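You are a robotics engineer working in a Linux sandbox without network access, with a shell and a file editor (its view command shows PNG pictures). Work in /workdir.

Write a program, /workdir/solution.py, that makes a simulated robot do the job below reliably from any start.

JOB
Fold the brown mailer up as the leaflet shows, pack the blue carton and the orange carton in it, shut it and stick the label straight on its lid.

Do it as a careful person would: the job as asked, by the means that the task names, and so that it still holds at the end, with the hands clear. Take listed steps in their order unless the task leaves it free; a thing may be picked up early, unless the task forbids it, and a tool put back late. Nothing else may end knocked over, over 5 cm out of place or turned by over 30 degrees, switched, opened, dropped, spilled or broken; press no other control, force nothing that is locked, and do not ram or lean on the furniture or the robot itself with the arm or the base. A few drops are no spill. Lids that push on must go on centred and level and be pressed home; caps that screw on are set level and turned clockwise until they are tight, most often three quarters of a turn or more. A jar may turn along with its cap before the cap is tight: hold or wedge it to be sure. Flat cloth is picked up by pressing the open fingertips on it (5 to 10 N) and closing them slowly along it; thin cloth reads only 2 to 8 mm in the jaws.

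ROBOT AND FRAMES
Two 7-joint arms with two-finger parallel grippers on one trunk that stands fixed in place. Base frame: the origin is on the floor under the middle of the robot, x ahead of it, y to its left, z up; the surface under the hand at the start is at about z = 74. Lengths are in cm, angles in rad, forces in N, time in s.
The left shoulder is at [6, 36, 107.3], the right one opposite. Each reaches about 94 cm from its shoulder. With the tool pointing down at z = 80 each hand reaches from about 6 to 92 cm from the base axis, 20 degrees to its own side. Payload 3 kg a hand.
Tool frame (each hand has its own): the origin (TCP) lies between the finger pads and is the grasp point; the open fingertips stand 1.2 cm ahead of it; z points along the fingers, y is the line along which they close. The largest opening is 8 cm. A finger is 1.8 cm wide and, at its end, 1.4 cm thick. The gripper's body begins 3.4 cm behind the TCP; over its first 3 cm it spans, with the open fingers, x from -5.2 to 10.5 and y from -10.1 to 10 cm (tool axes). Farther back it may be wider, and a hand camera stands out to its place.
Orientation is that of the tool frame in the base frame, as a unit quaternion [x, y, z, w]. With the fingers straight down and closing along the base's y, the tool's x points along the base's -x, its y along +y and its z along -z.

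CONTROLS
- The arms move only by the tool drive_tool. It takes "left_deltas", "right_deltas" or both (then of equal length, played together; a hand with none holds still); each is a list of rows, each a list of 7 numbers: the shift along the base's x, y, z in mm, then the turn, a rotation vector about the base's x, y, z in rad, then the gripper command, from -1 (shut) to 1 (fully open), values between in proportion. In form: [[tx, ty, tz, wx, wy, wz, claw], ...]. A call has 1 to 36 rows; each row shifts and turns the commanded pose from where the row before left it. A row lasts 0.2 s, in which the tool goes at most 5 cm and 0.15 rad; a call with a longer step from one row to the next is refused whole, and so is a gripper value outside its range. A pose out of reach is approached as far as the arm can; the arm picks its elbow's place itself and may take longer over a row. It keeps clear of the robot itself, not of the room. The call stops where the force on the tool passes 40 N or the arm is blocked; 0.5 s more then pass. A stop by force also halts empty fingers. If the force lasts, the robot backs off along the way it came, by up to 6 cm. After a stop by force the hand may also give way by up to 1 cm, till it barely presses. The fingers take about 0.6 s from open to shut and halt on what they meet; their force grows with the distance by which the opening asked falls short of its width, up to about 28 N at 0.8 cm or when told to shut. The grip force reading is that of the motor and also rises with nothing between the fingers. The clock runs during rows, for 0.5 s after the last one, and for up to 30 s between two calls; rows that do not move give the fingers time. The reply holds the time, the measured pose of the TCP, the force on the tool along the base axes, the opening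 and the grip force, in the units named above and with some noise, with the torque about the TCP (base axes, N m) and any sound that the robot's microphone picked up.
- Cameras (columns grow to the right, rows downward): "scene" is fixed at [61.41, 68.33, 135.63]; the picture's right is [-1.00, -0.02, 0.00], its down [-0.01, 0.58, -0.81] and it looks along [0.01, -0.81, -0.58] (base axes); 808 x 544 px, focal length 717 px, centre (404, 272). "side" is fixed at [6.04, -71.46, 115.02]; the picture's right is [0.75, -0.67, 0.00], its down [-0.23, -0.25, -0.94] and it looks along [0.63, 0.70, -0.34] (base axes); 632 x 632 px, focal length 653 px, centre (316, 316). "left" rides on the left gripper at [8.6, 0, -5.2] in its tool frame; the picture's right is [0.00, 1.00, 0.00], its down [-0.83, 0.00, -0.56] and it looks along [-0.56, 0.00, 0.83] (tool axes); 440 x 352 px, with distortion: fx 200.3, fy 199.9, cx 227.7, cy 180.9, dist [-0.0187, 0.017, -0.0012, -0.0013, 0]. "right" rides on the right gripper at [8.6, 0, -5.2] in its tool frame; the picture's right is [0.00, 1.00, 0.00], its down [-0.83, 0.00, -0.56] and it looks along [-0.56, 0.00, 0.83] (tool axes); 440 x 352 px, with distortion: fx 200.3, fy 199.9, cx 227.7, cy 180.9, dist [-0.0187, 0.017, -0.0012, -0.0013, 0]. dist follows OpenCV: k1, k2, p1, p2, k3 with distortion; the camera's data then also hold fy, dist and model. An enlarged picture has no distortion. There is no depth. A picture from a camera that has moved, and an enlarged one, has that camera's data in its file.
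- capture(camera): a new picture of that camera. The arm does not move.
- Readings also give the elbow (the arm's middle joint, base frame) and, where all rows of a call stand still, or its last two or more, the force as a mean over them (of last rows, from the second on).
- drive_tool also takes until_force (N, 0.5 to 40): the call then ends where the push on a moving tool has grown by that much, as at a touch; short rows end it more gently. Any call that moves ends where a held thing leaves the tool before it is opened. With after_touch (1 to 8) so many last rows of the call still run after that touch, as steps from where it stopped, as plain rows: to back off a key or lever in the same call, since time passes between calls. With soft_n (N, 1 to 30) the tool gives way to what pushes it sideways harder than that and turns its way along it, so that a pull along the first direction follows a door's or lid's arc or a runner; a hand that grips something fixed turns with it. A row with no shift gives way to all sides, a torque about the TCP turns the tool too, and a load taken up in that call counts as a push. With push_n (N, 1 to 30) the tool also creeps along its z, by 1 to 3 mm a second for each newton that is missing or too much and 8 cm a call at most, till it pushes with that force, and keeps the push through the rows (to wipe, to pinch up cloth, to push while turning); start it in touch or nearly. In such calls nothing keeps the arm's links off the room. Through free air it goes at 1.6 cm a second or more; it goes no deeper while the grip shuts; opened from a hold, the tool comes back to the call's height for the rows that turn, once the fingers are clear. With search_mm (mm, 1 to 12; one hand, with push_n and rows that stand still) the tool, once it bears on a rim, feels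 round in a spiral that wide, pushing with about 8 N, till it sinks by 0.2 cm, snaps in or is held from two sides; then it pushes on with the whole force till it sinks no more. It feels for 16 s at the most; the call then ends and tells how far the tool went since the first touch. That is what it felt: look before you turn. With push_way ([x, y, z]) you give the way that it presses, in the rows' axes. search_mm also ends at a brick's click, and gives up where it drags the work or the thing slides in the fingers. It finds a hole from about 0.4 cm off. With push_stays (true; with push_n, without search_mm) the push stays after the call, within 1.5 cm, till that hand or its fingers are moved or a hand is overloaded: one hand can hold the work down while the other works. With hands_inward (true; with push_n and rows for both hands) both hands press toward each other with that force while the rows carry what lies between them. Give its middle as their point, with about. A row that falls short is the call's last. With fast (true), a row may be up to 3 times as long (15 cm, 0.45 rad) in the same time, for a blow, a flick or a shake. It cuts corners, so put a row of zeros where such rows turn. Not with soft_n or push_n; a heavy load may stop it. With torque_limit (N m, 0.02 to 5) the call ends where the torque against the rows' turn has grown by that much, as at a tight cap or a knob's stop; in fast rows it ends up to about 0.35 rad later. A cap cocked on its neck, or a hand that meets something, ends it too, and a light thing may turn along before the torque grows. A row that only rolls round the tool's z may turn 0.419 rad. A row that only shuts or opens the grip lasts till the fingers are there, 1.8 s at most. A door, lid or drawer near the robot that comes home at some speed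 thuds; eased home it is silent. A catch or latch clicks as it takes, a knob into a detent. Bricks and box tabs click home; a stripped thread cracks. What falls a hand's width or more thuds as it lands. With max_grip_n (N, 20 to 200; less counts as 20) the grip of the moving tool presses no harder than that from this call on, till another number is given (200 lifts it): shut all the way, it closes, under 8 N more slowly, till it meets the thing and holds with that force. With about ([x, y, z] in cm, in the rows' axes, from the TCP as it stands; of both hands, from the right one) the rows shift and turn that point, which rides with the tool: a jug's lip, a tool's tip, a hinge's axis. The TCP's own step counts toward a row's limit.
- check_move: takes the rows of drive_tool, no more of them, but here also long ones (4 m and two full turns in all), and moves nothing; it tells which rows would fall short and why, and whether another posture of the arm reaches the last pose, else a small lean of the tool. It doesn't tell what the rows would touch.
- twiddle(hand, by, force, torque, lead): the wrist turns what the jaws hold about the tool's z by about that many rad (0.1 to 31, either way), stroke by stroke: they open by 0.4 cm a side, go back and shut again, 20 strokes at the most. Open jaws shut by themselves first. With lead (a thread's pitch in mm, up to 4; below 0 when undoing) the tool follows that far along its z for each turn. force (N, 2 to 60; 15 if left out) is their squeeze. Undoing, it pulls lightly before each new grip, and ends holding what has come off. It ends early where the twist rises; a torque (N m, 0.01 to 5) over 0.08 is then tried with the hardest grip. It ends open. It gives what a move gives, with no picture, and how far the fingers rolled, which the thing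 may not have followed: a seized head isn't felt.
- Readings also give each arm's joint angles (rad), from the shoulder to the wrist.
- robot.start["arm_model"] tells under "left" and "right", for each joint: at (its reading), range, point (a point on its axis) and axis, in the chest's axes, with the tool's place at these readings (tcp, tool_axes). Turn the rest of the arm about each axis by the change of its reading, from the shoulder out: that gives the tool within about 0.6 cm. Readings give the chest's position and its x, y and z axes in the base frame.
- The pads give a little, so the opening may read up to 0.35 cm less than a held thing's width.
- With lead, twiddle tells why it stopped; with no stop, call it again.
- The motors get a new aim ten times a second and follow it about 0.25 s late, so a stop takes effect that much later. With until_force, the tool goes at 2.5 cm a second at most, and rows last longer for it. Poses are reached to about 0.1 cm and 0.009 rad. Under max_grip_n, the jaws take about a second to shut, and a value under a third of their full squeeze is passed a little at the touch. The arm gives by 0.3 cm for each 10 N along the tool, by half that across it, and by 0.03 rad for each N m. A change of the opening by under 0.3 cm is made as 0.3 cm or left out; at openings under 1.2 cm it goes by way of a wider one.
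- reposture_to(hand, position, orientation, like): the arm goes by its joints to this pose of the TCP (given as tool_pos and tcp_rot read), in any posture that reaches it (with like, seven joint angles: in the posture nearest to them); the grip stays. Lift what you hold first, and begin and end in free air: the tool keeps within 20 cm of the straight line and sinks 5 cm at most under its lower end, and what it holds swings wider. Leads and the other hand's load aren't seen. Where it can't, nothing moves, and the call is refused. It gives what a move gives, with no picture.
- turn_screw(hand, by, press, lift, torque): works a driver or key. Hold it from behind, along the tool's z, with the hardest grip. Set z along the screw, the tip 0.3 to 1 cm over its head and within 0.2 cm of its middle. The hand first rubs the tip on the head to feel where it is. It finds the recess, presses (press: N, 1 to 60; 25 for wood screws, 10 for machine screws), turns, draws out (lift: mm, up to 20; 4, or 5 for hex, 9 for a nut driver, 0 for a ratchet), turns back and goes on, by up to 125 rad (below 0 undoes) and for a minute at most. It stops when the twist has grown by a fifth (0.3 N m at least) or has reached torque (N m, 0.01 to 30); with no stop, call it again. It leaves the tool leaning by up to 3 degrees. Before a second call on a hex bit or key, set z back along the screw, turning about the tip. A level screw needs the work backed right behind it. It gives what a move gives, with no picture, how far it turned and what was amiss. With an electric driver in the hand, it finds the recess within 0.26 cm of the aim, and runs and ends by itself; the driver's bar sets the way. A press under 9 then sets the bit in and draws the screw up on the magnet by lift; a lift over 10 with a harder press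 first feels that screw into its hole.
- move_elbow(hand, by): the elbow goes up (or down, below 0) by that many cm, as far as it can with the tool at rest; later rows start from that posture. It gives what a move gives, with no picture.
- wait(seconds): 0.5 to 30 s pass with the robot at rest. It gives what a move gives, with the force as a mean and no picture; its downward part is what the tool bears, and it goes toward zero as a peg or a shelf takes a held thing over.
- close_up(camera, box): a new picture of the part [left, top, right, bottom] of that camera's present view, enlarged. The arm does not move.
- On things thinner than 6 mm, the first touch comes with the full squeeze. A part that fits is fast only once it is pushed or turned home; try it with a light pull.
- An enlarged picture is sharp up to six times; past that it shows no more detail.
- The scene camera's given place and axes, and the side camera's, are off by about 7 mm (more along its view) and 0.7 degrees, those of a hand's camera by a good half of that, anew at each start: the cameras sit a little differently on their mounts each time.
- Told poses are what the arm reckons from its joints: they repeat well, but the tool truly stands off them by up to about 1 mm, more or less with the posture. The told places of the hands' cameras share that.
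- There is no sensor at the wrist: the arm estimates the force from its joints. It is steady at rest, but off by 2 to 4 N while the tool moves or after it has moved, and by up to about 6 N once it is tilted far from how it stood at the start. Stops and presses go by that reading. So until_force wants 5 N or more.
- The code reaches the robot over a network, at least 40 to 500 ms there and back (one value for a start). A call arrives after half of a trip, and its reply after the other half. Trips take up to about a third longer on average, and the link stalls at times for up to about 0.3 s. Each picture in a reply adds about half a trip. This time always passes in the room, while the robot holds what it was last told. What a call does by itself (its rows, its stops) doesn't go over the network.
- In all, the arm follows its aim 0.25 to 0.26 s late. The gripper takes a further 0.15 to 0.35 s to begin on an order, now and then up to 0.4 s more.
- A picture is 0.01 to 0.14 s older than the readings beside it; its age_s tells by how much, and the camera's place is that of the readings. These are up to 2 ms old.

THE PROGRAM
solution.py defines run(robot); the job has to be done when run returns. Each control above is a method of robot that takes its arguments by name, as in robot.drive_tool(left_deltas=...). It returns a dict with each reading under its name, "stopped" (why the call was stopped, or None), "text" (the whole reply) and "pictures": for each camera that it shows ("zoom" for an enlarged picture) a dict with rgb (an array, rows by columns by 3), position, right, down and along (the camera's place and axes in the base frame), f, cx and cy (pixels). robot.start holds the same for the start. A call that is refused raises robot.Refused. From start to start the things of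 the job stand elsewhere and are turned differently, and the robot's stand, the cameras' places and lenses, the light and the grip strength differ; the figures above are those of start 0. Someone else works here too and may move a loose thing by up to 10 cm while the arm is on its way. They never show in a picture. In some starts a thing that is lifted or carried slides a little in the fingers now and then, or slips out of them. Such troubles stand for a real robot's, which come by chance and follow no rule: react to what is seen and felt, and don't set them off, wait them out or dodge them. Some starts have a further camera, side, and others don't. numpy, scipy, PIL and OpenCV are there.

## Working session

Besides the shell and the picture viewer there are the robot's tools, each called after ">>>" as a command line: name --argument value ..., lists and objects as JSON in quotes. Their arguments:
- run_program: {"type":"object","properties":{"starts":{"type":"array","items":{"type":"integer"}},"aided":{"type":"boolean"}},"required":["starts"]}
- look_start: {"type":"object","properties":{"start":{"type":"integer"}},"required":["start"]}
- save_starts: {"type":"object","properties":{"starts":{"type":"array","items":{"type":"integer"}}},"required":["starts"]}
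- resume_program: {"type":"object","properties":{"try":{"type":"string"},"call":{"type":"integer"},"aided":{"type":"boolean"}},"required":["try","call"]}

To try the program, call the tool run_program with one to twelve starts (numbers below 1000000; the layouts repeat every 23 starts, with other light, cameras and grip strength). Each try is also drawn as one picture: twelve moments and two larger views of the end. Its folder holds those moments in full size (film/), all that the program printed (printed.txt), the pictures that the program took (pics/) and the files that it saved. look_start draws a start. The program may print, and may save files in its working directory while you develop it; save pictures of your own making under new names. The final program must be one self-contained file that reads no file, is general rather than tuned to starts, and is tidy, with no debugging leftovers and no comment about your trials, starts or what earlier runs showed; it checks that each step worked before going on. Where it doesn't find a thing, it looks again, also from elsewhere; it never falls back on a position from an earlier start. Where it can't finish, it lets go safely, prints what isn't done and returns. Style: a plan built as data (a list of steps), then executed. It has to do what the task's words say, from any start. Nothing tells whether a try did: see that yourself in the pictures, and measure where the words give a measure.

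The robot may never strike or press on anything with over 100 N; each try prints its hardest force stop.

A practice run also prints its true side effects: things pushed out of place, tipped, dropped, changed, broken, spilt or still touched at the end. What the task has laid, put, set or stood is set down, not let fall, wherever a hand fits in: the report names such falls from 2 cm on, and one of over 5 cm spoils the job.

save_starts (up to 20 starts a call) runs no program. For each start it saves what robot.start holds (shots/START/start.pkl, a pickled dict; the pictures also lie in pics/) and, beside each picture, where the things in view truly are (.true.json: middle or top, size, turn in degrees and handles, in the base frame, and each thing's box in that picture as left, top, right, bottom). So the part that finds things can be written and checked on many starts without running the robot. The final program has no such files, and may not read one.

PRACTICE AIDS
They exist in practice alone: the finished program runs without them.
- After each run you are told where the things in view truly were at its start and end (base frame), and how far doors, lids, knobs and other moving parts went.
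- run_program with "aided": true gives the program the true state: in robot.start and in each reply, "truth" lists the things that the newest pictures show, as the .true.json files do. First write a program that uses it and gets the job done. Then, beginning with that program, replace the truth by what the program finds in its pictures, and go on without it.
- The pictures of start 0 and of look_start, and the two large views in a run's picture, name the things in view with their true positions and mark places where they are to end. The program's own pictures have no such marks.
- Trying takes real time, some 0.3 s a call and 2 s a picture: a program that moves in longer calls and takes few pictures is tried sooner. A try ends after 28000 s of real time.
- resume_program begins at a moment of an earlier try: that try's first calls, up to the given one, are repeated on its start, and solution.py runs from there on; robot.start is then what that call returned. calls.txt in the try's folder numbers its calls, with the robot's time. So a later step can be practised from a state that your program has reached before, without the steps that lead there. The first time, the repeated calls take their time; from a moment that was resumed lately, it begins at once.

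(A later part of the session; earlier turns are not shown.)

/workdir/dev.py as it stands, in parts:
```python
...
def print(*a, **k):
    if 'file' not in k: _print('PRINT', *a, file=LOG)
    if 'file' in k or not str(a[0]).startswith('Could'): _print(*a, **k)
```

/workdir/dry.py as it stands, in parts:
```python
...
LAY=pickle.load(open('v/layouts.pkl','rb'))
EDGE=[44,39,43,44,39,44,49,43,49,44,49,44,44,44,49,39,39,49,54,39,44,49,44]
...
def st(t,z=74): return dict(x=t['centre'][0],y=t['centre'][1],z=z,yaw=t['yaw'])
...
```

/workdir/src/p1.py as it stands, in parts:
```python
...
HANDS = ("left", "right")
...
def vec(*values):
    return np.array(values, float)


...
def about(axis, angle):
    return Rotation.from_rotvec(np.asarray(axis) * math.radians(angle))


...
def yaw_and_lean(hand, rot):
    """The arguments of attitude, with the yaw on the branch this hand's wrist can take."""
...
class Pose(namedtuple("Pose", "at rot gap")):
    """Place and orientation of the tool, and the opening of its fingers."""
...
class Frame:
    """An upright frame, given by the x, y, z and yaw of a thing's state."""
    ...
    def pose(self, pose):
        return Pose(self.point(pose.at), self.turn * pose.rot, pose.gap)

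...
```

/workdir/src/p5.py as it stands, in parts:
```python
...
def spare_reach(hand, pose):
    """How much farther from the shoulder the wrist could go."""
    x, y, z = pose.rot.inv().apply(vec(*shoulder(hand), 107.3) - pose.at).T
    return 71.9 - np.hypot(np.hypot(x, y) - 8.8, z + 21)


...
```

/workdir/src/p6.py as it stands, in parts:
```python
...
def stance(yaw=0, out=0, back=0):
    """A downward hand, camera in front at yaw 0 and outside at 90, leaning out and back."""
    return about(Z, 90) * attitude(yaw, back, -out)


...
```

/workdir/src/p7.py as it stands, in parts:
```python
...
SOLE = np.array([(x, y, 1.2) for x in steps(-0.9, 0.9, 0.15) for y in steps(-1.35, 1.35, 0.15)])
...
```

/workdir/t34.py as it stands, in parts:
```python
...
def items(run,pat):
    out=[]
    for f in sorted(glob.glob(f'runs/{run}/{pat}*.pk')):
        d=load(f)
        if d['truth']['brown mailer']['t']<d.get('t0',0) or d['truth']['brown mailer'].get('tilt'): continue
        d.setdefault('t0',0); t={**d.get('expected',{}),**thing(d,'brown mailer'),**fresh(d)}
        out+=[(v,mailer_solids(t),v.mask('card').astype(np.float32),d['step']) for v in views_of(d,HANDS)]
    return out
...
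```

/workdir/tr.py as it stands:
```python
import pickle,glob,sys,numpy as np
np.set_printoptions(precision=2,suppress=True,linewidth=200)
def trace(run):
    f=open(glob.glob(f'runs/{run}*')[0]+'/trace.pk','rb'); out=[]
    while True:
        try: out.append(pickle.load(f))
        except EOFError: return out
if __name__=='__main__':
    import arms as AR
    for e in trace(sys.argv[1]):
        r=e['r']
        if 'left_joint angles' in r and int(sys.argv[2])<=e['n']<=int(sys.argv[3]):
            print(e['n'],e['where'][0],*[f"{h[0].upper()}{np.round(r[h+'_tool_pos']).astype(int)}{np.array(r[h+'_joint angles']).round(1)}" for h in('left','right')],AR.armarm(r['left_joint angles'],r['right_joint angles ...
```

```bash
cd /workdir && python3 lg.py 076_start166 308 319 | cut -c1-200;  python3 lg.py 076_start178 268 278 | cut -c1-200; python3 lg.py 076_start162 225 243 | cut -c1-200; grep -n "FING\b\|^FING\|^REST" -A6 geom.py | head -30
```

```text
##### 076_start166
311 take_wall:1495 L[0,2,0]w0.2 Rfe=89 M=(58.1,-24.2,0.1,-91)
312 fold_wing:1498 R[0,5,-3]w7.0 Rfe=90 M=(58.1,-24.2,0.2,-91)
313 fold_wing:1499 R[0,4,-2]w7.0 l=-5 Rw=131 M=(58.3,-24.0,0.2,-90) B=(58.7,-20.1,1.4,90) O=(58.7,-26.5,1.4,-89)
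314 fold_wing:1500 R[1,6,-3]w1.8 l=-2 Rbe=89 Rw=154 M=(58.1,-24.2,0.2,-90) B=(58.6,-20.3,1.4,89) O=(58.6,-26.7,1.4,-89)
315 fold_wing:1501 R[1,6,-2]w7.0 Rfe=89 Rw=84 O=(58.5,-26.7,1.4,-90)
317 leave_wall:1503 L[0,2,-1]w2.0 fw=90 Rfe=90 M=(58.9,-24.2,0.2,-91) B=(59.3,-20.3,1.4,89) O=(59.2,-26.7,1.4,-89)
318 leave_wall:1503 L[0,1,0]w2.0 l=0 M=(58.4,-24.2,0.1,-90) B=(58.8,-20.2,1.4,90) O=(58.8,-26.6,1.4,-89)
319 go_home:1211 L[-1,1,0] R[0,4,-2] Rbe=90
LOOK 649s err [ 0.1   0.13 -0.18] Lt=83(+7) Li=96(-6) Rw=84
##### 076_start178
270 take_wall:1495 R[0,0,-1]w0.2 M=(59.6,6.0,0.2,-88,t1) B=(59.5,10.5,1.5,-88,t1) O=(59.9,3.7,1.5,92,t1)
272 fold_wing:1499 L[-2,6,1]w7.0 fw=88 l=-6 Lt=79 Lw=128 Rfe=89 Rbe=89 M=(59.7,5.8,0.2,-89) B=(59.7,10.3,1.4,-89) O=(60.0,3.4,1.4,91)
273 fold_wing:1500 L[-2,4,0]w1.9 l=-5 Lw=151 Rbe=90 M=(59.6,5.9,0.2,-88) B=(59.5,10.5,1.4,-88) O=(59.9,3.6,1.4,92)
274 fold_wing:1501 L[0,4,0]w7.0 fw=89 Lw=83 Rbe=89 Ro=89 M=(59.5,6.0,0.2,-88) O=(59.9,3.7,1.4,92)
275 fold_wing:1502 L[0,3,0]w7.0 Rbe=90 O=(59.9,3.6,1.4,92)
276 leave_wall:1503 R[0,-1,-1]w2.0 fw=90 Rfe=90 Ro=90 M=(60.3,6.0,0.2,-88) B=(60.1,10.6,1.4,-88) O=(60.6,3.7,1.4,92)
277 leave_wall:1503 R[0,-1,-3]w2.0 l=-2 M=(60.1,6.0,0.1,-88) B=(59.9,10.6,1.4,-88) O=(60.3,3.7,1.4,92)
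LOOK 626s err [-0.02  0.15 -0.12] l=-2 Lt=79(+11) Li=100(-10) Lw=83(-11)
##### 076_start162
234 pick:1301 R[-2,-1,-2]w4.5 O=(73.6,-24.2,3.0,130)
235 pack:1306 R[0,-1,-1]w4.5 O=(54.7,-18.4,4.1,89)
236 pack:1308 R[-1,-1,-2]w4.5 O=(57.6,1.2,6.0,89)
237 set_down:1309 R[-2,-1,-2]w4.5 O=(57.5,1.2,2.3,90,t4)
238 set_down:1309 R[-1,-2,-2]w4.5 O=(57.6,1.2,1.6,90,t4) touch
239 set_down:1309 R[-2,-2,-2]w5.3 B=(57.6,8.4,1.4,-91) O=(57.5,1.2,1.4,90)
LOOK 486s err [ 0.02 -0.01 -0.37]
21:FING=[Cv('tip',[(x*s,y,z) for s in(1,-1) for y in(0,1.35) for x,z in((.9,-.6),(.9,1.2))]),
22-      Cv('shin',[(x*s,y,-h) for s in(1,-1) for x,y,h in((.9,.7,.6),(.9,1.45,.6),(1,1.65,2.35),(1,2.5,2.35))]),bx('root',(-1.05,1.05),(1.05,2.5),(2.35,3.5))]
23-c34,s34=.83,.56
24:REST=[Cv('body',[(x*s,y*t,-h) for s in(1,-1) for t in(1,-1) for x,y,h in((1.3,9.8,3.4),(2,10.2,4),(2.9,10.3,9),(2.9,9.8,11))]),
25-      Cv('cam',[(9.5+a*c34+b*s34,y,-6.6+a*s34-b*c34) for a in(-1.35,1.35) for b in(-1.35,1.35) for y in(-1.4,1.4)]),
26-      Cv('arm',[(x,y,-h+d) for x,h in((2.5,11),(9,7)) for y in(-.5,.5) for d in(-.5,.5)]),
27-      bx('blk',(-5.3,-2.9),(-1.5,1.5),(4.6,8.4)),
28-      Cv('wrist',[(4.6*np.cos(a),4.6*np.sin(a),-h) for a in np.arange(12)*np.pi/6 for h in(11,29)])]
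29-def hand(tag,p,R,W):
30-    R=R.as_matrix(); out=[c.moved(R,p,tag+c.name) for c in REST]
--
33:        Q=R@np.diag([s,s,1.]); out+=[c.moved(Q,p+Q@[0,W/2,0],tag+c.name+n) for c in FING]
34-    return out
35-def slab(name,pts): return Cv(name,[(x,y,z) for x,y in pts for z in(0,.3)])
36-def rect(x0,x1,y0,y1): return [(x0,y0),(x1,y0),(x1,y1),(x0,y1)]
37-P={} # name: parent, hinge point, axis, solid
38-def add(n,par,h,ax,pts): P[n]=(par,np.array([*h,.15]),np.array([*ax,0.]),slab(n,pts))
39-add('base',None,(0,0),(1,0),rect(-8.8,8.8,-5.4,5.4)); add('fw','base',(0,-5.42),(-1,0),rect(-8.55,8.55,-10.7,-5.45)); add('bw','base',(0,5.42),(1,0),rect(-8.55,8.55,5.45,10.7))
```

```bash
cd /workdir && python3 - <<'EOF'
from tr import *
from collections import defaultdict
D=defaultdict(list)
for d in sorted(glob.glob('runs/07[56]_*')):
    for e in trace(d[5:]):
        r=e['r']; w=e['where']
        if w and w[0].startswith('take_wall') and 'left_grip_width' in r:
            for h in ('left','right'):
                if h+'_deltas' in e['kw'] and e['kw'][h+'_deltas'][-1][6]<-.99 and len(e['kw'])==1: D[w[1].split(':')[0]].append((r[h+'_grip_width'],round(r[h+'_grasp_force'])))
for k,v in D.items(): print(k,sorted(a for a,b in v),sorted(set(b for a,b in v)))
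EOF
```

```text
raise_back [0.26, 0.26, 0.26, 0.26, 0.27, 0.27, 0.27, 0.27, 0.27, 0.27, 0.28, 0.28, 0.28, 0.28, 0.29, 0.29] [20, 24, 29, 32, 34, 35, 36, 39, 40, 41, 42]
carry [0.25, 0.26, 0.26, 0.26, 0.26, 0.27, 0.27, 0.27, 0.27, 0.27, 0.27, 0.28, 0.28, 0.28, 0.29, 0.29] [20, 21, 24, 29, 34, 35, 39, 40, 41, 42]
fold_side [0.26, 0.26, 0.26, 0.26, 0.26, 0.26, 0.27, 0.27, 0.27, 0.27, 0.27, 0.27, 0.28, 0.28, 0.28, 0.28, 0.28, 0.28, 0.28, 0.29, 0.29, 0.29, 0.29, 0.29, 0.29, 0.29, 0.31, 0.31] [20, 24, 29, 32, 34, 35, 39, 40, 41, 42]
fold_wing [0.23, 0.23, 0.24, 0.25, 0.25, 0.25, 0.25, 0.25, 0.26, 0.26, 0.26, 0.26, 0.26, 0.26, 0.27, 0.27, 0.27, 0.27, 0.27, 0.27, 0.28, 0.28, 0.29] [20, 23, 24, 32, 34, 35, 39, 40, 41, 42]
```

```bash
cd /workdir && for s in 178 181 173 179; do python3 lg.py 076_start$s 0 112 | grep -E "slide:|LOOK|go_home.*40N|##" | cut -c1-170 | head -24; done
```

```text
##### 076_start178
LOOK 18s err [ 0.04  0.08 -0.15]
LOOK 44s err [ 0.02  0.08 -0.13]
38 slide:1331 L[0,0,1] M=(62.8,8.8,0.1,-150) STOP 40N row6 l
LOOK 68s err [-0.03  0.08 -0.38]
51 slide:1331 L[0,-1,0] M=(58.5,6.6,0.2,-153)
LOOK 82s err [ 0.02  0.08 -0.05]
61 slide:1331 L[-4,-4,-1] R[0,-2,0] Lfe=-1 M=(53.9,6.3,0.2,-94)
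LOOK 107s err [0.03 0.09 0.07]
67 slide:1326 L[1,-1,0] R[0,-1,0] Lfe=0
72 slide:1331 L[2,-2,0] R[0,1,-1] Rbe=1 M=(55.4,6.0,0.2,-93)
LOOK 123s err [-0.    0.07  0.3 ]
LOOK 159s err [-0.01  0.09 -0.12] fw=87 Lfe=-15 Rfe=-15
LOOK 211s err [0.03 0.17 0.23] bw=40 Rw=10
##### 076_start181
LOOK 14s err [ 0.05  0.03 -0.13]
LOOK 35s err [ 0.05  0.04 -0.15]
LOOK 50s err [ 0.06  0.02 -0.11]
LOOK 72s err [ 0.05  0.04 -0.14]
70 slide:1331 L[0,0,0] R[0,0,-1]w0.5 M=(54.0,-1.9,0.2,-169) STOP 40N row16 r
LOOK 96s err [ 0.05  0.07 -0.55]
86 slide:1331 L[2,0,0] R[-1,1,-2]w0.4 Lfe=1 M=(50.4,-2.7,0.2,-142) STOP 40N row12 r
LOOK 120s err [ 0.03  0.07 -0.62]
102 slide:1331 L[1,1,0] R[-27,10,7] M=(49.3,-7.7,0.2,-90)
103 go_home:1211 L[-1,0,0] R[-1,0,-1] M=(49.3,-7.6,0.1,-90) STOP 40N row2 r
LOOK 149s err [ 0.06  0.03 -0.6 ]
##### 076_start173
LOOK 19s err [0.02 0.12 0.27]
LOOK 49s err [0.03 0.08 0.23]
38 slide:1331 R[-5,1,6] M=(60.5,-12.6,0.2,-126)
LOOK 66s err [-0.05  0.14  0.43]
48 slide:1331 L[1,1,1] R[-1,1,0] M=(50.2,-11.5,0.1,-120) O=(79.8,-35.1,1.1,91) STOP 40N row13 r
LOOK 96s err [ 0.02  0.09 -0.35]
64 slide:1331 L[1,0,1] R[0,0,1] M=(50.2,-14.0,0.2,-93)
LOOK 118s err [0.07 0.06 0.67]
LOOK 155s err [0.02 0.1  0.5 ] fw=86 Lfe=-12 Rfe=-12(+4)
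LOOK 207s err [ 0.01 -0.02  0.43] bw=40 Rw=10
##### 076_start179
LOOK 20s err [ 0.02  0.06 -0.16]
LOOK 49s err [ 0.03  0.06 -0.18]
39 slide:1331 L[2,0,0] R[-1,0,2]w1.0 M=(66.8,9.3,0.2,154) STOP 40N row10 r
LOOK 78s err [ 0.02  0.07 -0.4 ]
55 slide:1331 L[1,1,1] R[1,-1,0]w1.0 Ro=-1 Rt=-1 M=(60.9,14.3,0.2,-176) STOP 40N row15 r
LOOK 106s err [-0.03  0.14  0.36]
71 slide:1331 L[1,0,0] R[0,0,0] fw=-1 Lfe=1 Ro=0 Rt=0 M=(60.1,8.0,0.2,-93)
LOOK 129s err [-0.02  0.11  0.12]
LOOK 169s err [-0.03  0.13 -0.36] fw=89 Lfe=-29 Rfe=-28
LOOK 224s err [-0.02  0.12  0.21] bw=40 Rw=10
```

```bash
cd /workdir && python3 - <<'EOF'
from tr import *
from dry import *
for run in sorted(glob.glob('runs/07[456]_*')):
  n=int(run.split('start')[1])%23
  for e in trace(run[5:]):
    r=e['r']; w=e['where']
    if w and w[0].startswith('slide') and 'left_tool_pos' in r and 'until_force' not in e['kw']:
        hs=[h for h in HANDS if h+'_deltas' in e['kw'] and r[h+'_tool_pos'][2]<77.5]
        F=max(np.linalg.norm(r[h+'_ft_force']) for h in HANDS)
        if hs and (r['stopped'] or F>7 or max(r[h+'_grip_width'] for h in hs)>.15):
            print(run[5:],'edge',EDGE[n],e['n'],(r['stopped'] or '')[8:30],*[f"{h[0]}{np.array(r[h+'_tool_pos'])} F{np.round(r[h+'_ft_force'])} w{r[h+'_grip_width']} yaw{yaw_and_lean(h,Rotation.from_quat(r[h+'_tcp_rot'])).round()}" for h in hs])
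EOF
```

```text
074_start130 edge 39 51  l[40.23 10.7  75.81] F[ 4. -2.  5.] w0.0 yaw[-150.  -16.   -0.] r[ 53.65 -18.68  75.74] F[ 1.  0. -0.] w0.0 yaw[120. -16.   0.]
074_start132 edge 49 45  l[77.09  7.34 75.7 ] F[-4.  1.  7.] w0.0 yaw[ -0. -16.  -0.]
074_start133 edge 54 51 in row 4 (right hand): l[84.57 12.95 75.62] F[2. 2. 1.] w0.0 yaw[-30. -16.   0.] r[55.18 -8.68 75.67] F[1. 0. 1.] w0.0 yaw[ 30. -16.  -0.]
074_start133 edge 54 72 in row 13 (right hand) l[79.6  23.67 75.88] F[0. 1. 0.] w0.0 yaw[-30. -16.   0.] r[62.96 -9.4  75.77] F[0. 1. 2.] w0.0 yaw[ -0. -16.  -0.]
075_start153 edge 39 89  l[39.34 12.64 75.36] F[-0.  0. -0.] w0.0 yaw[-60.   0.  -0.] r[ 52.32 -19.36  75.77] F[-5.  4.  5.] w0.0 yaw[ 30. -16.   0.]
075_start155 edge 49 75  l[77.02  8.26 75.22] F[-4.  4.  9.] w0.0 yaw[-60.  -0.  -0.]
076_start173 edge 44 38  r[74.87 -5.04 75.53] F[-5.  1.  6.] w0.0 yaw[61. -4. -8.]
076_start173 edge 44 48 in row 13 (right hand) l[49.96  5.88 75.29] F[1. 1. 1.] w0.0 yaw[30.  0.  0.] r[ 48.57 -28.03  75.38] F[-1.  1.  0.] w0.02 yaw[0. 0. 0.]
076_start178 edge 49 38 in row 6 (left hand):  l[78.58  9.58 75.53] F[ 0. -0.  1.] w0.0 yaw[ 36. -14. -11.]
076_start179 edge 54 39 in row 10 (right hand) l[51.86 25.8  75.4 ] F[ 2.  0. -0.] w0.0 yaw[-0. -0.  0.] r[ 63.74 -10.73  75.51] F[-1. -0.  2.] w0.99 yaw[30.  0.  0.]
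076_start179 edge 54 55 in row 15 (right hand) l[45.18 19.54 75.3 ] F[1. 1. 1.] w0.0 yaw[ 0. -0. -0.] r[71.55 -7.65 75.23] F[ 1. -1.  0.] w0.99 yaw[30.  0.  0.]
076_start181 edge 44 70 in row 16 (right hand) l[37.89  2.18 75.43] F[ 0.  0. -0.] w0.0 yaw[-0.  0. -0.] r[ 66.39 -22.8   75.28] F[-0.  0. -1.] w0.5 yaw[0. 0. 0.]
076_start181 edge 44 86 in row 12 (right hand) l[57.32 11.87 75.27] F[ 2.  0. -0.] w0.0 yaw[30. -0.  0.] r[ 43.1  -18.    75.24] F[-1.  1. -2.] w0.39 yaw[ 1.  1. -1.]
076_start181 edge 44 102  l[57.84  7.72 75.32] F[ 1.  1. -0.] w0.0 yaw[0. 0. 0.] r[ 43.13 -23.08  75.24] F[-27.  10.   7.] w0.0 yaw[ 0.  1. -0.]
```

```bash
cd /workdir && python3 - <<'EOF'
from tr import *
from dry import *
for run in sorted(glob.glob('runs/07[56]_*')):
  out=[]
  for e in trace(run[5:]):
    r=e['r']; w=e['where']
    if w and w[0].startswith('slide') and 'left_tool_pos' in r:
        for h in HANDS:
            if h+'_deltas' in e['kw'] and r[h+'_tool_pos'][2]<76.1:
                R=Rotation.from_quat(r[h+'_tcp_rot']); z=(R.apply(SOLE)[:,2].min()+r[h+'_tool_pos'][2]-74)
                out.append(f"{'|' if 'until_force' in e['kw'] else ''}{h[0]}{z*100:.0f}"+(f"F{r[h+'_ft_force'][2]:.0f}" if abs(r[h+'_ft_force'][2])>3 else '')+('!' if r['stopped'] else ''))
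  print(run[5:],*out)
EOF
```

```text
075_start138 r72 |l-0! l13 |r4! r15 l14 r16 l63 r58 |l2! l12 |r4! r12 l14 r17 l75 r73 |l4! l18 |r3! r12 l18 r11
075_start143 l66 r70 |l5! l16 |r4! r14 l17 r17 l66 r69 |l6! l20 |r6! r14 l15 r19 l74 r66 |l5! l14 |r4! r14 l17 r13 l68 r68 |l5! l15 |r3! r11 l16 r12 l70 r78 |l4! l17 |r5! r14 l17 r13 l69 r64 |l5! l16 |r3! r15 l21 r15 l71 r76 |l3! l16 |r2! r16 l17 r12
075_start144 l68 r65 |l4! l13 |r7! r15 l14 r15 l68 r62 |l6! l14 |r4! r15 l14 r17
075_start147 l72 r77 |l4! l12 |r3! r13 l17 r10 l71 r70 |l5! l17 |r1! r12 l15 r15 l77 r69 |l6! l17 |r2! r14 l19 r20 l65 r68 |l6! l16 |r2! r14 l12 r14 l70 r76 |l6! l17 |r3! r18 l11 r20
075_start151 l78 r65 |l-5! l4 |r7! r20 l5 r17 r68 |l-9! l-0 |r6! r16 l21 r18 l74 r74 |l-4! l7 |r8! r19 l8 r15 l64 r71 |l-0! l8 |r8! r18 l10 r20
075_start153 l71 |l1! l13 |r2F3! r14 l16 r22F5 l69 r63 |l1! l10 |r3! r15 l17 r16
075_start155 |l-1! l7 l22 l67 |l38 l57 l50 l76 |l76 l85 l77 |l-1F4 l1F4 l2F9 r68 |l2! l10 |r5! r14 l5 r15 l61 r71 |l2! l10 |r1! r17 l9 r14 l62 r65 |l3! l15 |r2! r17 l14 r13
075_start157 l74 r75 |l9! l20 |r3! r13 l15 r10 l64 r67 |l6! l17 |r5! r15 l17 r18
076_start162 |l11 |r16 l15 r10 |l11 |r9 l16 r11
076_start164 |l15 |r22 l17 r21 |l6 |r18 l10 r11
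076_start166 |l1F4 |r12 l7 r7
076_start169 |l23 |r5 l17 r8 l17 r9
076_start173 |r20 r20F6 |l15 |r15F3 l9! r18! |l8 |r18 l7 r19
076_start178 |l9 l11! |l7 l7 |l18 |r15 l13 r20 |l12 |r4 l11 r2
076_start179 |l18 |r22 l20! r30! |l7F3 |r9 l9! r2! |l5 |r11 l7 r10
076_start181 |l19 |r5 l22! r8! |l6 |r7 l6! r-0! |l14 |r7 l12 r2F7 |l17 |r11 l16 r8
```

```bash
cd /workdir && grep -n "    def slide(self" -A30 runs/075_start153/solution.py; python3 lg.py 076_start173 224 252 | cut -c1-200; python3 tr.py 076_start173 240 251 | cut -c1-200
```

```text
1200:    def slide(self):
1201-        """Cage the flat mailer between two fingertips and slide it toward the table's edge."""
1202-        cage, route = choose_slide(self.box, self.site, self.edge, room_left(self.obstacles))
1203-
1204-        def poses(states, slack):
1205-            holds = {hand: in_nook(states, *hold, slack) for hand, hold in cage.items()}
1206-            return {hand: [hold._replace(at=at) for at in hold.at] for hand, hold in holds.items()}
1207-
1208-        self.arms.move({hand: [pose.shifted(z=17), pose.shifted(z=9)] for hand, (pose,) in poses(route[:1], 0.9).items()})
1209-        self.confirm(*cage)
1210-        self.arms.move({hand: [pose.shifted(z=0.7)] for hand, (pose,) in poses([self.box], 0.9).items()}, 12)
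1211-        rises = {}
1212-        for hand, (pose,) in poses([self.box], 0.9).items():
1213-            self.arms.feel(hand, pose.shifted(z=-1.5))
1214-            rises[hand] = self.arms.pose(hand).at[2] - pose.at[2] + 0.12
1215-            self.arms.move({hand: [pose.shifted(z=rises[hand])]})
1216-        if np.ptp(list(rises.values())) > 0.27:
1217-            raise Trouble("a finger has landed on the mailer")
1218-        self.arms.move({hand: [pose.shifted(z=rises[hand]) for pose in way + poses(route[-1:], 0.7)[hand]]
1219-                        for hand, way in poses(route, 0.2).items()}, 9)
1220-        self.box.update(route[-1])
1221-
1222-    def fold_front(self):
1223-        """Fold the overhanging front wall well past upright, so that it springs back to upright."""
1224-        hand = "right" if self.box["y"] > 0 else "left"
1225-        rest, start = on_card(1.5, 1.5, stance(180, back=26)), ramp(self.box.get("front", 0) - 12)
1226-        self.move(hand, [start.shifted(10, -6, 16), start.shifted(0, -6, 10)],
1227-                  [rest.shifted(10, 0, 14), rest.shifted(z=5)])
1228-        self.hold_down(OTHER[hand], rest, 20)
1229-        self.move(hand, [start.shifted(y=-4), start], speed=15)
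1230-        self.move(hand, [ramp(fold) for fold in steps(self.box.get("front", 0), 140, 10)], speed=8)
##### 076_start173
228 pick:1301 R[1,-1,2]w4.5 B=(63.8,-46.5,1.1,111)
229 pick:1301 R[0,1,0]w4.5 B=(63.8,-46.5,3.1,111)
230 pack:1306 R[0,0,-1]w4.5 bw=89 B=(56.4,-36.2,4.1,92)
231 pack:1308 R[0,2,-1]w4.5 B=(58.4,-11.6,6.2,92)
232 set_down:1309 R[-1,0,0]w4.5 B=(58.4,-11.5,2.6,92)
233 set_down:1309 R[1,-1,1]w4.5 B=(58.5,-11.5,1.5,92,t1) touch
234 set_down:1309 R[-1,-1,0]w5.3 B=(58.4,-11.6,1.4,92)
236 pack:1312 R[0,1,0] M=(58.1,-13.9,0.1,-87) B=(58.4,-10.3,1.4,91)
LOOK 569s err [ 0.09  0.2  -0.58] Lt=79(+11) Li=100(-10)
== 13 pack the orange carton (call 241)
248 pick:1301 R[-1,1,-1]w4.5 O=(79.8,-35.1,3.1,91)
249 pack:1306 R[0,0,0]w4.5 bw=90 l=-4 Rw=2 M=(54.1,-12.5,0.1,-112) B=(55.8,-9.5,1.4,68) O=(56.6,-36.0,4.1,94)
250 pack:1308 R[0,1,-1]w4.5 bw=91 M=(49.5,-5.9,0.1,-105) B=(50.5,-2.7,1.4,76) O=(58.7,-16.4,6.1,94)
251 set_down:1309 R[0,1,6]w4.5 l=-11 Rw=0 M=(49.5,-5.8,0.2,-105) B=(50.6,-2.6,1.4,75) O=(59.3,-16.6,5.4,94,t4) STOP 40N row3 r
242 pick:1241 L[63 10 94][ 0.2  0.3  0.2  2.   0.4  0.7 -1.5] R[ 80 -35  86][ 0.4  0.9 -0.5  1.3  0.5  1.  -0.2] (24.7, 'bulge', 'bulge')
244 pick:1248 L[63 10 94][ 0.2  0.3  0.2  2.   0.4  0.7 -1.5] R[ 79 -35  78][ 0.4  1.1 -0.5  1.3  0.6  0.9 -0.2] (25.4, 'bulge', 'bulge')
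245 pick:1249 L[63 10 94][ 0.2  0.3  0.2  2.   0.4  0.7 -1.5] R[ 79 -35  76][ 0.4  1.1 -0.5  1.3  0.6  0.9 -0.2] (25.8, 'bulge', 'bulge')
247 pick:1252 L[63 10 94][ 0.2  0.3  0.2  2.   0.4  0.7 -1.5] R[ 79 -35  76][ 0.4  1.1 -0.5  1.3  0.6  0.9 -0.2] (25.8, 'bulge', 'bulge')
248 pick:1253 L[63 10 94][ 0.2  0.3  0.2  2.   0.4  0.7 -1.5] R[ 79 -35  78][ 0.4  1.  -0.5  1.3  0.5  0.9 -0.2] (25.4, 'bulge', 'bulge')
249 pack:1306 L[63 10 94][ 0.2  0.3  0.2  2.   0.4  0.7 -1.5] R[ 56 -36  79][ 0.6  0.5 -0.5  2.3  0.6  0.5 -0.5] (24.7, 'bulge', 'bulge')
250 pack:1308 L[63 10 94][ 0.2  0.3  0.2  2.   0.4  0.7 -1.5] R[ 58 -16  81][ 0.9  0.6 -0.5  2.2  0.5  0.6 -0. ] (12.3, 'bulge', 'bulge')
251 set_down:1274 L[63 10 94][ 0.2  0.3  0.2  2.   0.4  0.7 -1.5] R[ 59 -16  80][ 0.9  0.6 -0.5  2.1  0.5  0.7 -0.1] (11.9, 'bulge', 'bulge')
```

```bash
cd /workdir && python3 tr.py 076_start179 335 345 | cut -c1-200; python3 lg.py 076_start169 298 326 | cut -c1-200; cat > t44.py <<'EOF'
from dry import *
for n in range(23):
    L=Frame(**st(LAY[n]['label'],81.5))
    def pinch(y,z,gap): return L.pose(Pose(vec(0,y,z)+gap/2*about(X,33).apply(Y),about(X,33)*stance(-90),gap))
    above=L.pose(Pose(vec(-2,-3,14),about(X,14)*stance(-90),8))
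    print(n,L.origin[:2].round(),[round(float(spare_reach('left',p)),1) for p in (above,pinch(-8,8,2.8),pinch(-8,.1,2.8),pinch(-3.9,.1,2.8),pinch(-6,10.5,0))],yaw_and_lean('left',above.rot).round())
EOF
python3 t44.py
```

```text
337 take_label:1561 L[86 45 95][-0.1  0.9 -0.   1.1  0.2  1.  -2.3] R[ 63 -15  94][ 0.4  0.3 -0.1  2.   0.5  0.8 -1.7] (41.6, 'bulge', 'bulge')
339 take_label:1565 L[89 38 95][-0.1  1.2 -0.   0.5  0.1  1.3 -1.7] R[ 63 -16  94][ 0.4  0.3 -0.1  2.   0.5  0.8 -1.7] (36.9, 'bulge', 'bulge')
340 go_home:1114 L[63 33 94][-0.1  0.2  0.1  2.1  0.4  0.8 -1.9] R[ 63 -15  94][ 0.4  0.3 -0.1  2.   0.5  0.8 -1.7] (34.1, 'bulge', 'bulge')
344 take_label:1561 L[81  9 95][ 0.3  1.2 -0.1  0.5  0.3  1.5  0.1] R[ 63 -15  94][ 0.4  0.3 -0.1  2.   0.5  0.8 -1.7] (17.3, 'bulge', 'bulge')
345 go_home:1114 L[63 32 94][-0.3  0.3  0.2  2.1  0.4  0.8 -1.9] R[ 63 -16  94][ 0.4  0.3 -0.1  2.1  0.5  0.8 -1.7] (34.0, 'bulge', 'bulge')
##### 076_start169
305 take_label:1567<stick_label:1575 L[1,0,-1]w1.6 Lb=(72.7,34.1,8.0,-109)
306 take_label:1568<stick_label:1575 L[2,0,-2] Lb=(71.8,34.5,9.3,-109,t57) STOP 40N row3 l
309 let_go:1132 L[2,0,-2] Lb=(71.6,34.5,9.3,-108,t60)
310 let_go:1133 L[2,-1,-2] Lb=(67.5,35.8,12.5,-109,t59)
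311 go_home:1211 L[-1,0,0] R[1,0,1] Lb=(59.0,23.2,17.3,-89,t90)
312 look:1212 Lb=(59.2,23.3,17.2,-90,t88)
313 look:1212 Lb=(59.0,23.4,17.2,-91,t89)
314  Lb=(58.9,25.1,16.5,-101,t93)
LOOK 618s err [ 0.02  0.03 -0.28] Lt=79(+11) Li=100(-10) Lw=89(-10) Rw=89(-8)
315 take_label:1561<stick_label:1575 L[0,0,0] Lb=(68.2,38.3,17.0,-133,t80)
316 take_label:1562<stick_label:1575 Lb=(68.1,38.3,17.0,-136,t83)
317 take_label:1565<stick_label:1575 L[0,-1,-1]w2.8 Lb=(62.8,-7.2,13.7,-101,t92) left hand out of reach, approached as far as the arm can: row 11 (row 11: the arm would meet the other arm; short by 1.
PRINT Could not stick the label on this time: a pose is out of reach.
318 go_home:1211 L[-2,0,-1] R[1,0,0] Lb=(59.0,24.4,16.5,-126,t80)
319 look:1212 Lb=(58.8,24.5,16.5,-126,t84)
320 look:1212 Lb=(58.5,24.8,16.5,-127,t91)
321  Lb=(59.5,25.5,16.4,-180,t94)
LOOK 628s err [ 0.06 -0.03 -0.41] Lt=79(+11) Li=100(-10) Lw=89(-10) Rw=89(-8)
322 take_label:1561<stick_label:1575 L[-1,-1,0] Lb=(57.8,-12.9,16.8,-122,t114) left hand out of reach, approached as far as the arm can: row 10 (row 10: the arm would meet the other arm; short by 4.2 
PRINT Could not stick the label on this time: a pose is out of reach.
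323 go_home:1211 L[-1,1,0] R[-1,1,2] Lb=(59.6,25.5,16.5,-149,t89)
324 look:1212 Lb=(59.5,25.6,16.5,-153,t93)
325 look:1212 Lb=(59.4,25.8,16.5,-159,t100)
326  Lb=(59.1,24.9,16.5,-132,t85)
LOOK 637s err [-0.01  0.09 -0.17] Lt=79(+11) Li=100(-10) Lw=89(-10) Rw=89(-9)
END 636.9
PRINT END
0 [69. 24.] [23.9, 31.4, 30.1, 26.6, 30.8] [-77. -14.  -3.]
1 [70. 34.] [24.0, 31.7, 30.3, 26.8, 31.1] [-70. -13.  -5.]
2 [64. 31.] [28.6, 38.1, 36.4, 32.9, 37.5] [-115.  -13.    6.]
3 [79. 36.] [12.3, 21.0, 20.0, 16.9, 20.5] [-124.  -12.    8.]
4 [74. 20.] [17.0, 22.1, 21.2, 18.6, 21.6] [-61. -12.  -7.]
5 [60. 15.] [30.2, 39.2, 37.3, 33.4, 38.5] [-105.  -14.    4.]
6 [71. 22.] [20.6, 26.0, 25.0, 22.3, 25.5] [-62. -12.  -7.]
7 [80. 21.] [12.3, 18.3, 17.4, 14.4, 17.7] [-65. -13.  -6.]
8 [73. 34.] [20.4, 29.8, 28.5, 24.7, 29.2] [-109.  -13.    5.]
9 [69. 10.] [19.3, 28.8, 27.4, 23.5, 28.1] [-121.  -12.    7.]
10 [85. 29.] [8.4, 14.9, 14.0, 10.8, 14.3] [-62. -12.  -7.]
11 [72. 24.] [21.5, 30.7, 29.2, 25.2, 30.0] [-99. -14.   2.]
12 [72. 16.] [19.0, 26.6, 25.3, 21.8, 25.9] [-84. -14.  -1.]
13 [72. 21.] [21.2, 29.7, 28.3, 24.5, 29.0] [-89. -14.  -0.]
14 [68. 27.] [24.2, 29.6, 28.5, 25.9, 29.1] [-58. -12.  -7.]
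15 [52. 33.] [41.8, 49.1, 46.9, 43.8, 48.6] [-68. -13.  -5.]
16 [50. 24.] [41.3, 47.2, 45.5, 42.8, 46.8] [-70. -13.  -5.]
17 [76. 32.] [17.7, 26.7, 25.3, 21.3, 26.0] [-88. -14.  -0.]
18 [88. 42.] [4.1, 13.2, 12.3, 8.9, 12.6] [-114.  -13.    6.]
19 [50. 10.] [34.6, 37.0, 36.1, 34.8, 36.8] [-65. -13.  -6.]
20 [60. 32.] [33.1, 42.7, 40.6, 36.9, 42.1] [-106.  -13.    4.]
21 [72. 24.] [21.5, 28.9, 27.6, 24.2, 28.3] [-76. -14.  -3.]
22 [77. 30.] [16.7, 25.8, 24.5, 20.5, 25.1] [-93. -14.   1.]
```

```bash
cd /workdir && cat src/p4.py; cat ds.py | head -40; ls runs/076_start179/*.pk | tail -12
```

```text
# ---------------------------------------------------------------- finding things

CELL = 0.5
GRID = np.dstack(np.meshgrid(np.arange(25, 115, CELL), np.arange(-70, 60, CELL), indexing="ij"))
STAMP = np.dstack(np.meshgrid(*[np.arange(-48, 48.1, CELL)] * 2, indexing="ij"))


def from_above(views, colour, height):
    """For each cell of a level plane, how many of the views see this colour there."""
    points = np.dstack([GRID, np.full(GRID.shape[:2], height)])
    votes = np.zeros(GRID.shape[:2], np.float32)
    for view in views:
        pixels = view.project(points)
        votes += view.holds(pixels) & (sample(view.mask(colour).astype(np.float32), pixels) > 0.5)
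    return votes


def footprint(solids, grid=GRID):
    mask = np.zeros(grid.shape[:2], np.uint8)
    for corners in solids:
        cells = np.round((corners[:, :2] - grid[0, 0])[:, ::-1] / CELL * 16).astype(np.int32)
        cv2.fillConvexPoly(mask, cv2.convexHull(cells), 1, shift=4)
    return mask > 0


def covered(evidence, solids_of, yaw):
    """For each cell, the sum of the evidence under a shape that stands there."""
    stamp = footprint(solids_of(dict(x=0, y=0, z=0, yaw=yaw)), STAMP)
    margin = min(np.argwhere(stamp).min(), len(stamp) - 1 - np.argwhere(stamp).max())
    stamp = stamp[margin:len(stamp) - margin, margin:len(stamp) - margin].astype(np.float32)
    return cv2.filter2D(evidence.astype(np.float32), -1, stamp, borderType=cv2.BORDER_CONSTANT)


def best_place(layers, yaws, z):
    """The state in which the layers' shapes cover the most of their evidence, and its area."""
    scores = np.array([sum(covered(*layer, yaw) for layer in layers) for yaw in yaws])
    turn, *cell = np.unravel_index(scores.argmax(), scores.shape)
    x, y = GRID[tuple(cell)]
    return dict(x=x, y=y, z=z, yaw=yaws[turn]), scores.max() * CELL ** 2


def value_at(layer, points):
    return sample(layer.astype(np.float32), (points[..., :2] - GRID[0, 0])[..., ::-1] / CELL)


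def closed(mask, size):
    return cv2.morphologyEx(mask.astype(np.uint8), cv2.MORPH_CLOSE, np.ones((size, size))) > 0


def find_table(views, z):
    """The cells of the table top, and the x of its front edge."""
    green = ndimage.binary_opening(from_above(views, "table", z) > 0)
    fronts = GRID[green.argmax(0), 0, 0][green.sum(0) * CELL > 10]
    if len(fronts) * CELL < 30:
        raise Trouble("the table is not in sight")
    edge = np.percentile(fronts, 35) - CELL / 2
    strip = GRID[green & (GRID[..., 0] > edge + 1) & (GRID[..., 0] < edge + 12)]
    right, left = np.percentile(strip[:, 1], [0.5, 99.5])
    return (GRID[..., 0] > edge) & (GRID[..., 1] > right) & (GRID[..., 1] < left), edge


def find_mailer(views, state, swing):
    """Roughly where the mailer is, folded as in this state and turned by up to swing from it."""
    card, table = (from_above(views, colour, state["z"]).clip(0, 1) for colour in ("card", "table"))
    place, area = best_place([(card - table, lambda place: mailer_solids({**state, **place}))],
                             state["yaw"] + steps(-swing, swing, 5), state["z"])
    if area < 90:
        raise Trouble("the mailer is not in sight")
    return {**state, **place, "yaw": wrap(place["yaw"])}


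def likeness(views):
    """The function that scores a mailer's state: card where it has panels, each evenly lit."""
    layers = []
    for view in views:
        card = view.mask("card")
        gain = np.where(ndimage.binary_dilation(card), 1, np.where(view.mask("table"), -1, -0.5))
        layers.append((view, card, gain, np.log(view.hsv[..., 2] + 0.02)))

    def score(state):
        solids, total = mailer_solids(state), 0.0
        for view, card, gain, brightness in layers:
            panels = view.render(solids)
            drawn = panels > 0
            numbers, shades = panels[drawn & card], brightness[drawn & card]
            means = np.bincount(numbers, shades) / np.bincount(numbers).clip(1)
            total += gain[drawn].sum() - (4 * (shades - means[numbers]) ** 2).clip(0, 0.7).sum()
        return total

    return score


def mount_errors(views, hand_error):
    return {(view.camera, i): hand_error * (1 if view.camera in HANDS else 2) for view in views for i in range(6)}


def fit_mailer(views, state, loose, reaches=(12, 8, 5, 3, 2, 2)):
    """The state refined on the mailer's outline, and the share of the outline that matches."""
    spread = dict(x=1, y=1, yaw=4, **dict.fromkeys(loose, 6)) | mount_errors(views, 0.1)
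    fit, match = fit_outline(views, [view.mask("card") for view in views], mailer_solids, state, spread, reaches)
    return {name: fit[name] for name in state}, match


def track_mailer(views, expected, loose):
    """The state that is most like the pictures, where only the pose and the loose folds may differ."""
    score, state = likeness(views), expected

    def merit(trial):
        return score(trial) - sum(min(abs(trial[name] - expected[name]), 40) for name in loose)

    def best(changes):
        return max([state] + [{**state, **change} for change in changes], key=merit)

    def shifts(offsets):
        return [dict(x=state["x"] + x, y=state["y"] + y, yaw=state["yaw"] + 5 * turn) for x, y, turn in offsets]

    state = best([fit_mailer(views, state, loose)[0], *shifts(product(steps(-8, 8, 4), repeat=3))])
    for stride in (1.5, 0.8, 0.4):
        for _ in range(3):
            state = best(shifts(np.vstack([np.eye(3), -np.eye(3)]) * stride))
        state = best([fit_mailer(views, state, loose)[0]])
        for side in HANDS:
            if f"{side} outer" in loose:
                state = best({f"{side} outer": outer, f"{side} top": bend, f"{side} inner": bend}
                             for outer, bend in product((0, 30, 60, 90), repeat=2))
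        for name in loose:
            state = best({name: angle} for angle in np.arange(-30 + 8 * stride, 105, 12))
        state = best([fit_mailer(views, state, loose)[0]])
    return fit_mailer(views, state, loose, (4, 3, 2, 2))


def fit_carton(views, state, spread):
    regions = [closed(~(view.mask("table") | view.mask("card")), 5) for view in views]
    return fit_outline(views, regions, block(*CARTON), state, spread, (10, 6, 4, 3, 3))


def find_carton(views, colour, z, within):
    """Where this carton lies: an island of its size and colour among the given cells."""
    covered_up = from_above(views, "table", z + CARTON[2]) == 0
    tinted = (from_above(views, colour, z + CARTON[2] / 2) > 0) & within
    island = covered_up & within & (ndimage.distance_transform_edt(~tinted) * CELL < 4)
    apron = block(CARTON[0] + 5, CARTON[1] + 5, 0)
    layers = [(island + 0.4 * covered_up, block(*CARTON)), (-0.4 * covered_up, apron)]
    state, area = best_place(layers, range(-90, 90, 10), z)
    if area < 12:
        raise Trouble(f"the {colour} carton is not in sight")
    return fit_carton(views, state, dict(x=1.5, y=1.5, yaw=15))[0]


def area_seen(views, colour, box, outline, height):
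    """How much of this colour shows within a level outline of the mailer's frame, in square cm."""
    cells = footprint([Frame(**box).point(prism(outline, 0, 0))])
    return ((from_above(views, colour, box["z"] + height) > 0) & cells).sum() * CELL ** 2


def feeder_top(label):
    """The top of the feeder on which a label lies, its front end overhanging."""
    return [Frame(**label).point(prism(rectangle(-6, 6, -1.35, 10.45), 0, 0))]


def find_label(views, z, within):
    """Where the label lies on its feeder, searching the given cells."""
    top = z + FEEDER_HEIGHT
    white, dark, green = (from_above(views, c, top) * within for c in ("white", "dark", "table"))
    layers = [(3 * white - dark - green, block(*LABEL, 0)), (dark - 2 * white - green, feeder_top)]
    state, area = best_place(layers, range(-180, 180, 6), top)
    if area < 40:
        raise Trouble("the label is not in sight")
    return state


def fit_label(views, solids_of, state, spread):
    regions = [ndimage.binary_fill_holes(view.mask("white")) for view in views]
    return fit_outline(views, regions, solids_of, state, spread, (14, 8, 5, 3, 3))
"""dataset helpers"""
import sys,pickle,glob,zlib,time
for f in sorted(glob.glob('src/p*.py')): exec(compile(open(f).read(),f,'exec'))
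np.set_printoptions(precision=2,suppress=True,linewidth=220)
LONG = {'front': 'front wall', 'back': 'back wall', 'lid': 'lid', 'tuck': 'tuck flap'}
SHORT = {'front': 'fw', 'back': 'bw', 'lid': 'l', 'tuck': 'tf'}
for _s in HANDS:
    for _k, _v, _a in (('front ear',) * 2 + ('fe',), ('back ear',) * 2 + ('be',), ('outer', 'outer wall', 'o'), ('top', 'wall top', 't'), ('inner', 'inner wall', 'i'), ('wing', 'lid wing', 'w')):
        LONG[f'{_s} {_k}'] = f'{_s} {_v}'; SHORT[f'{_s} {_k}'] = _s[0].upper() + _a
def load(f): return pickle.loads(zlib.decompress(open(f,'rb').read()))
def thing(d,name,z=74):
    t=d['truth'][name]; return dict(x=t['centre'][0],y=t['centre'][1],z=z,yaw=t['yaw'])
def true_box(d): return {**thing(d,'brown mailer'),**{k:d['truth'][v]['now'] for k,v in LONG.items() if v in d['truth']}}
def views_of(d,cams=None): return [View(c,p,d['mounts'].get(c,np.zeros(6))) for c,p,n in d['pics'] if cams is None or c in cams]
def overlay(v,solids=None,scale=1,col=(255,0,255),im=None):
    if im is None: im=cv2.resize((v.rgb.clip(0,1)*255).astype(np.uint8),None,fx=scale,fy=scale,interpolation=cv2.INTER_CUBIC)
    for c in solids or []:
        h=cv2.convexHull(np.round(((v.project(c)+.5)*scale-.5)*16).astype(np.int32)); cv2.polylines(im,[h],True,col,1,cv2.LINE_AA,4)
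    return im
def sheet(ims,cols,name='v/a.png'):
    H=max(i.shape[0] for i in ims); W=max(i.shape[1] for i in ims)
    ims=[cv2.copyMakeBorder(i,0,H-i.shape[0],0,W-i.shape[1],0) for i in ims]; ims+=[ims[0]*0]*(-len(ims)%cols)
    cv2.imwrite(name,np.vstack([np.hstack(ims[i:i+cols]) for i in range(0,len(ims),cols)])[...,::-1])
runs/076_start179/state_11.pk
runs/076_start179/state_12.pk
runs/076_start179/state_13.pk
runs/076_start179/state_14.pk
runs/076_start179/state_15.pk
runs/076_start179/state_16.pk
runs/076_start179/state_17.pk
runs/076_start179/state_18.pk
runs/076_start179/state_19.pk
runs/076_start179/state_20.pk
runs/076_start179/survey_013.pk
runs/076_start179/trace.pk
```

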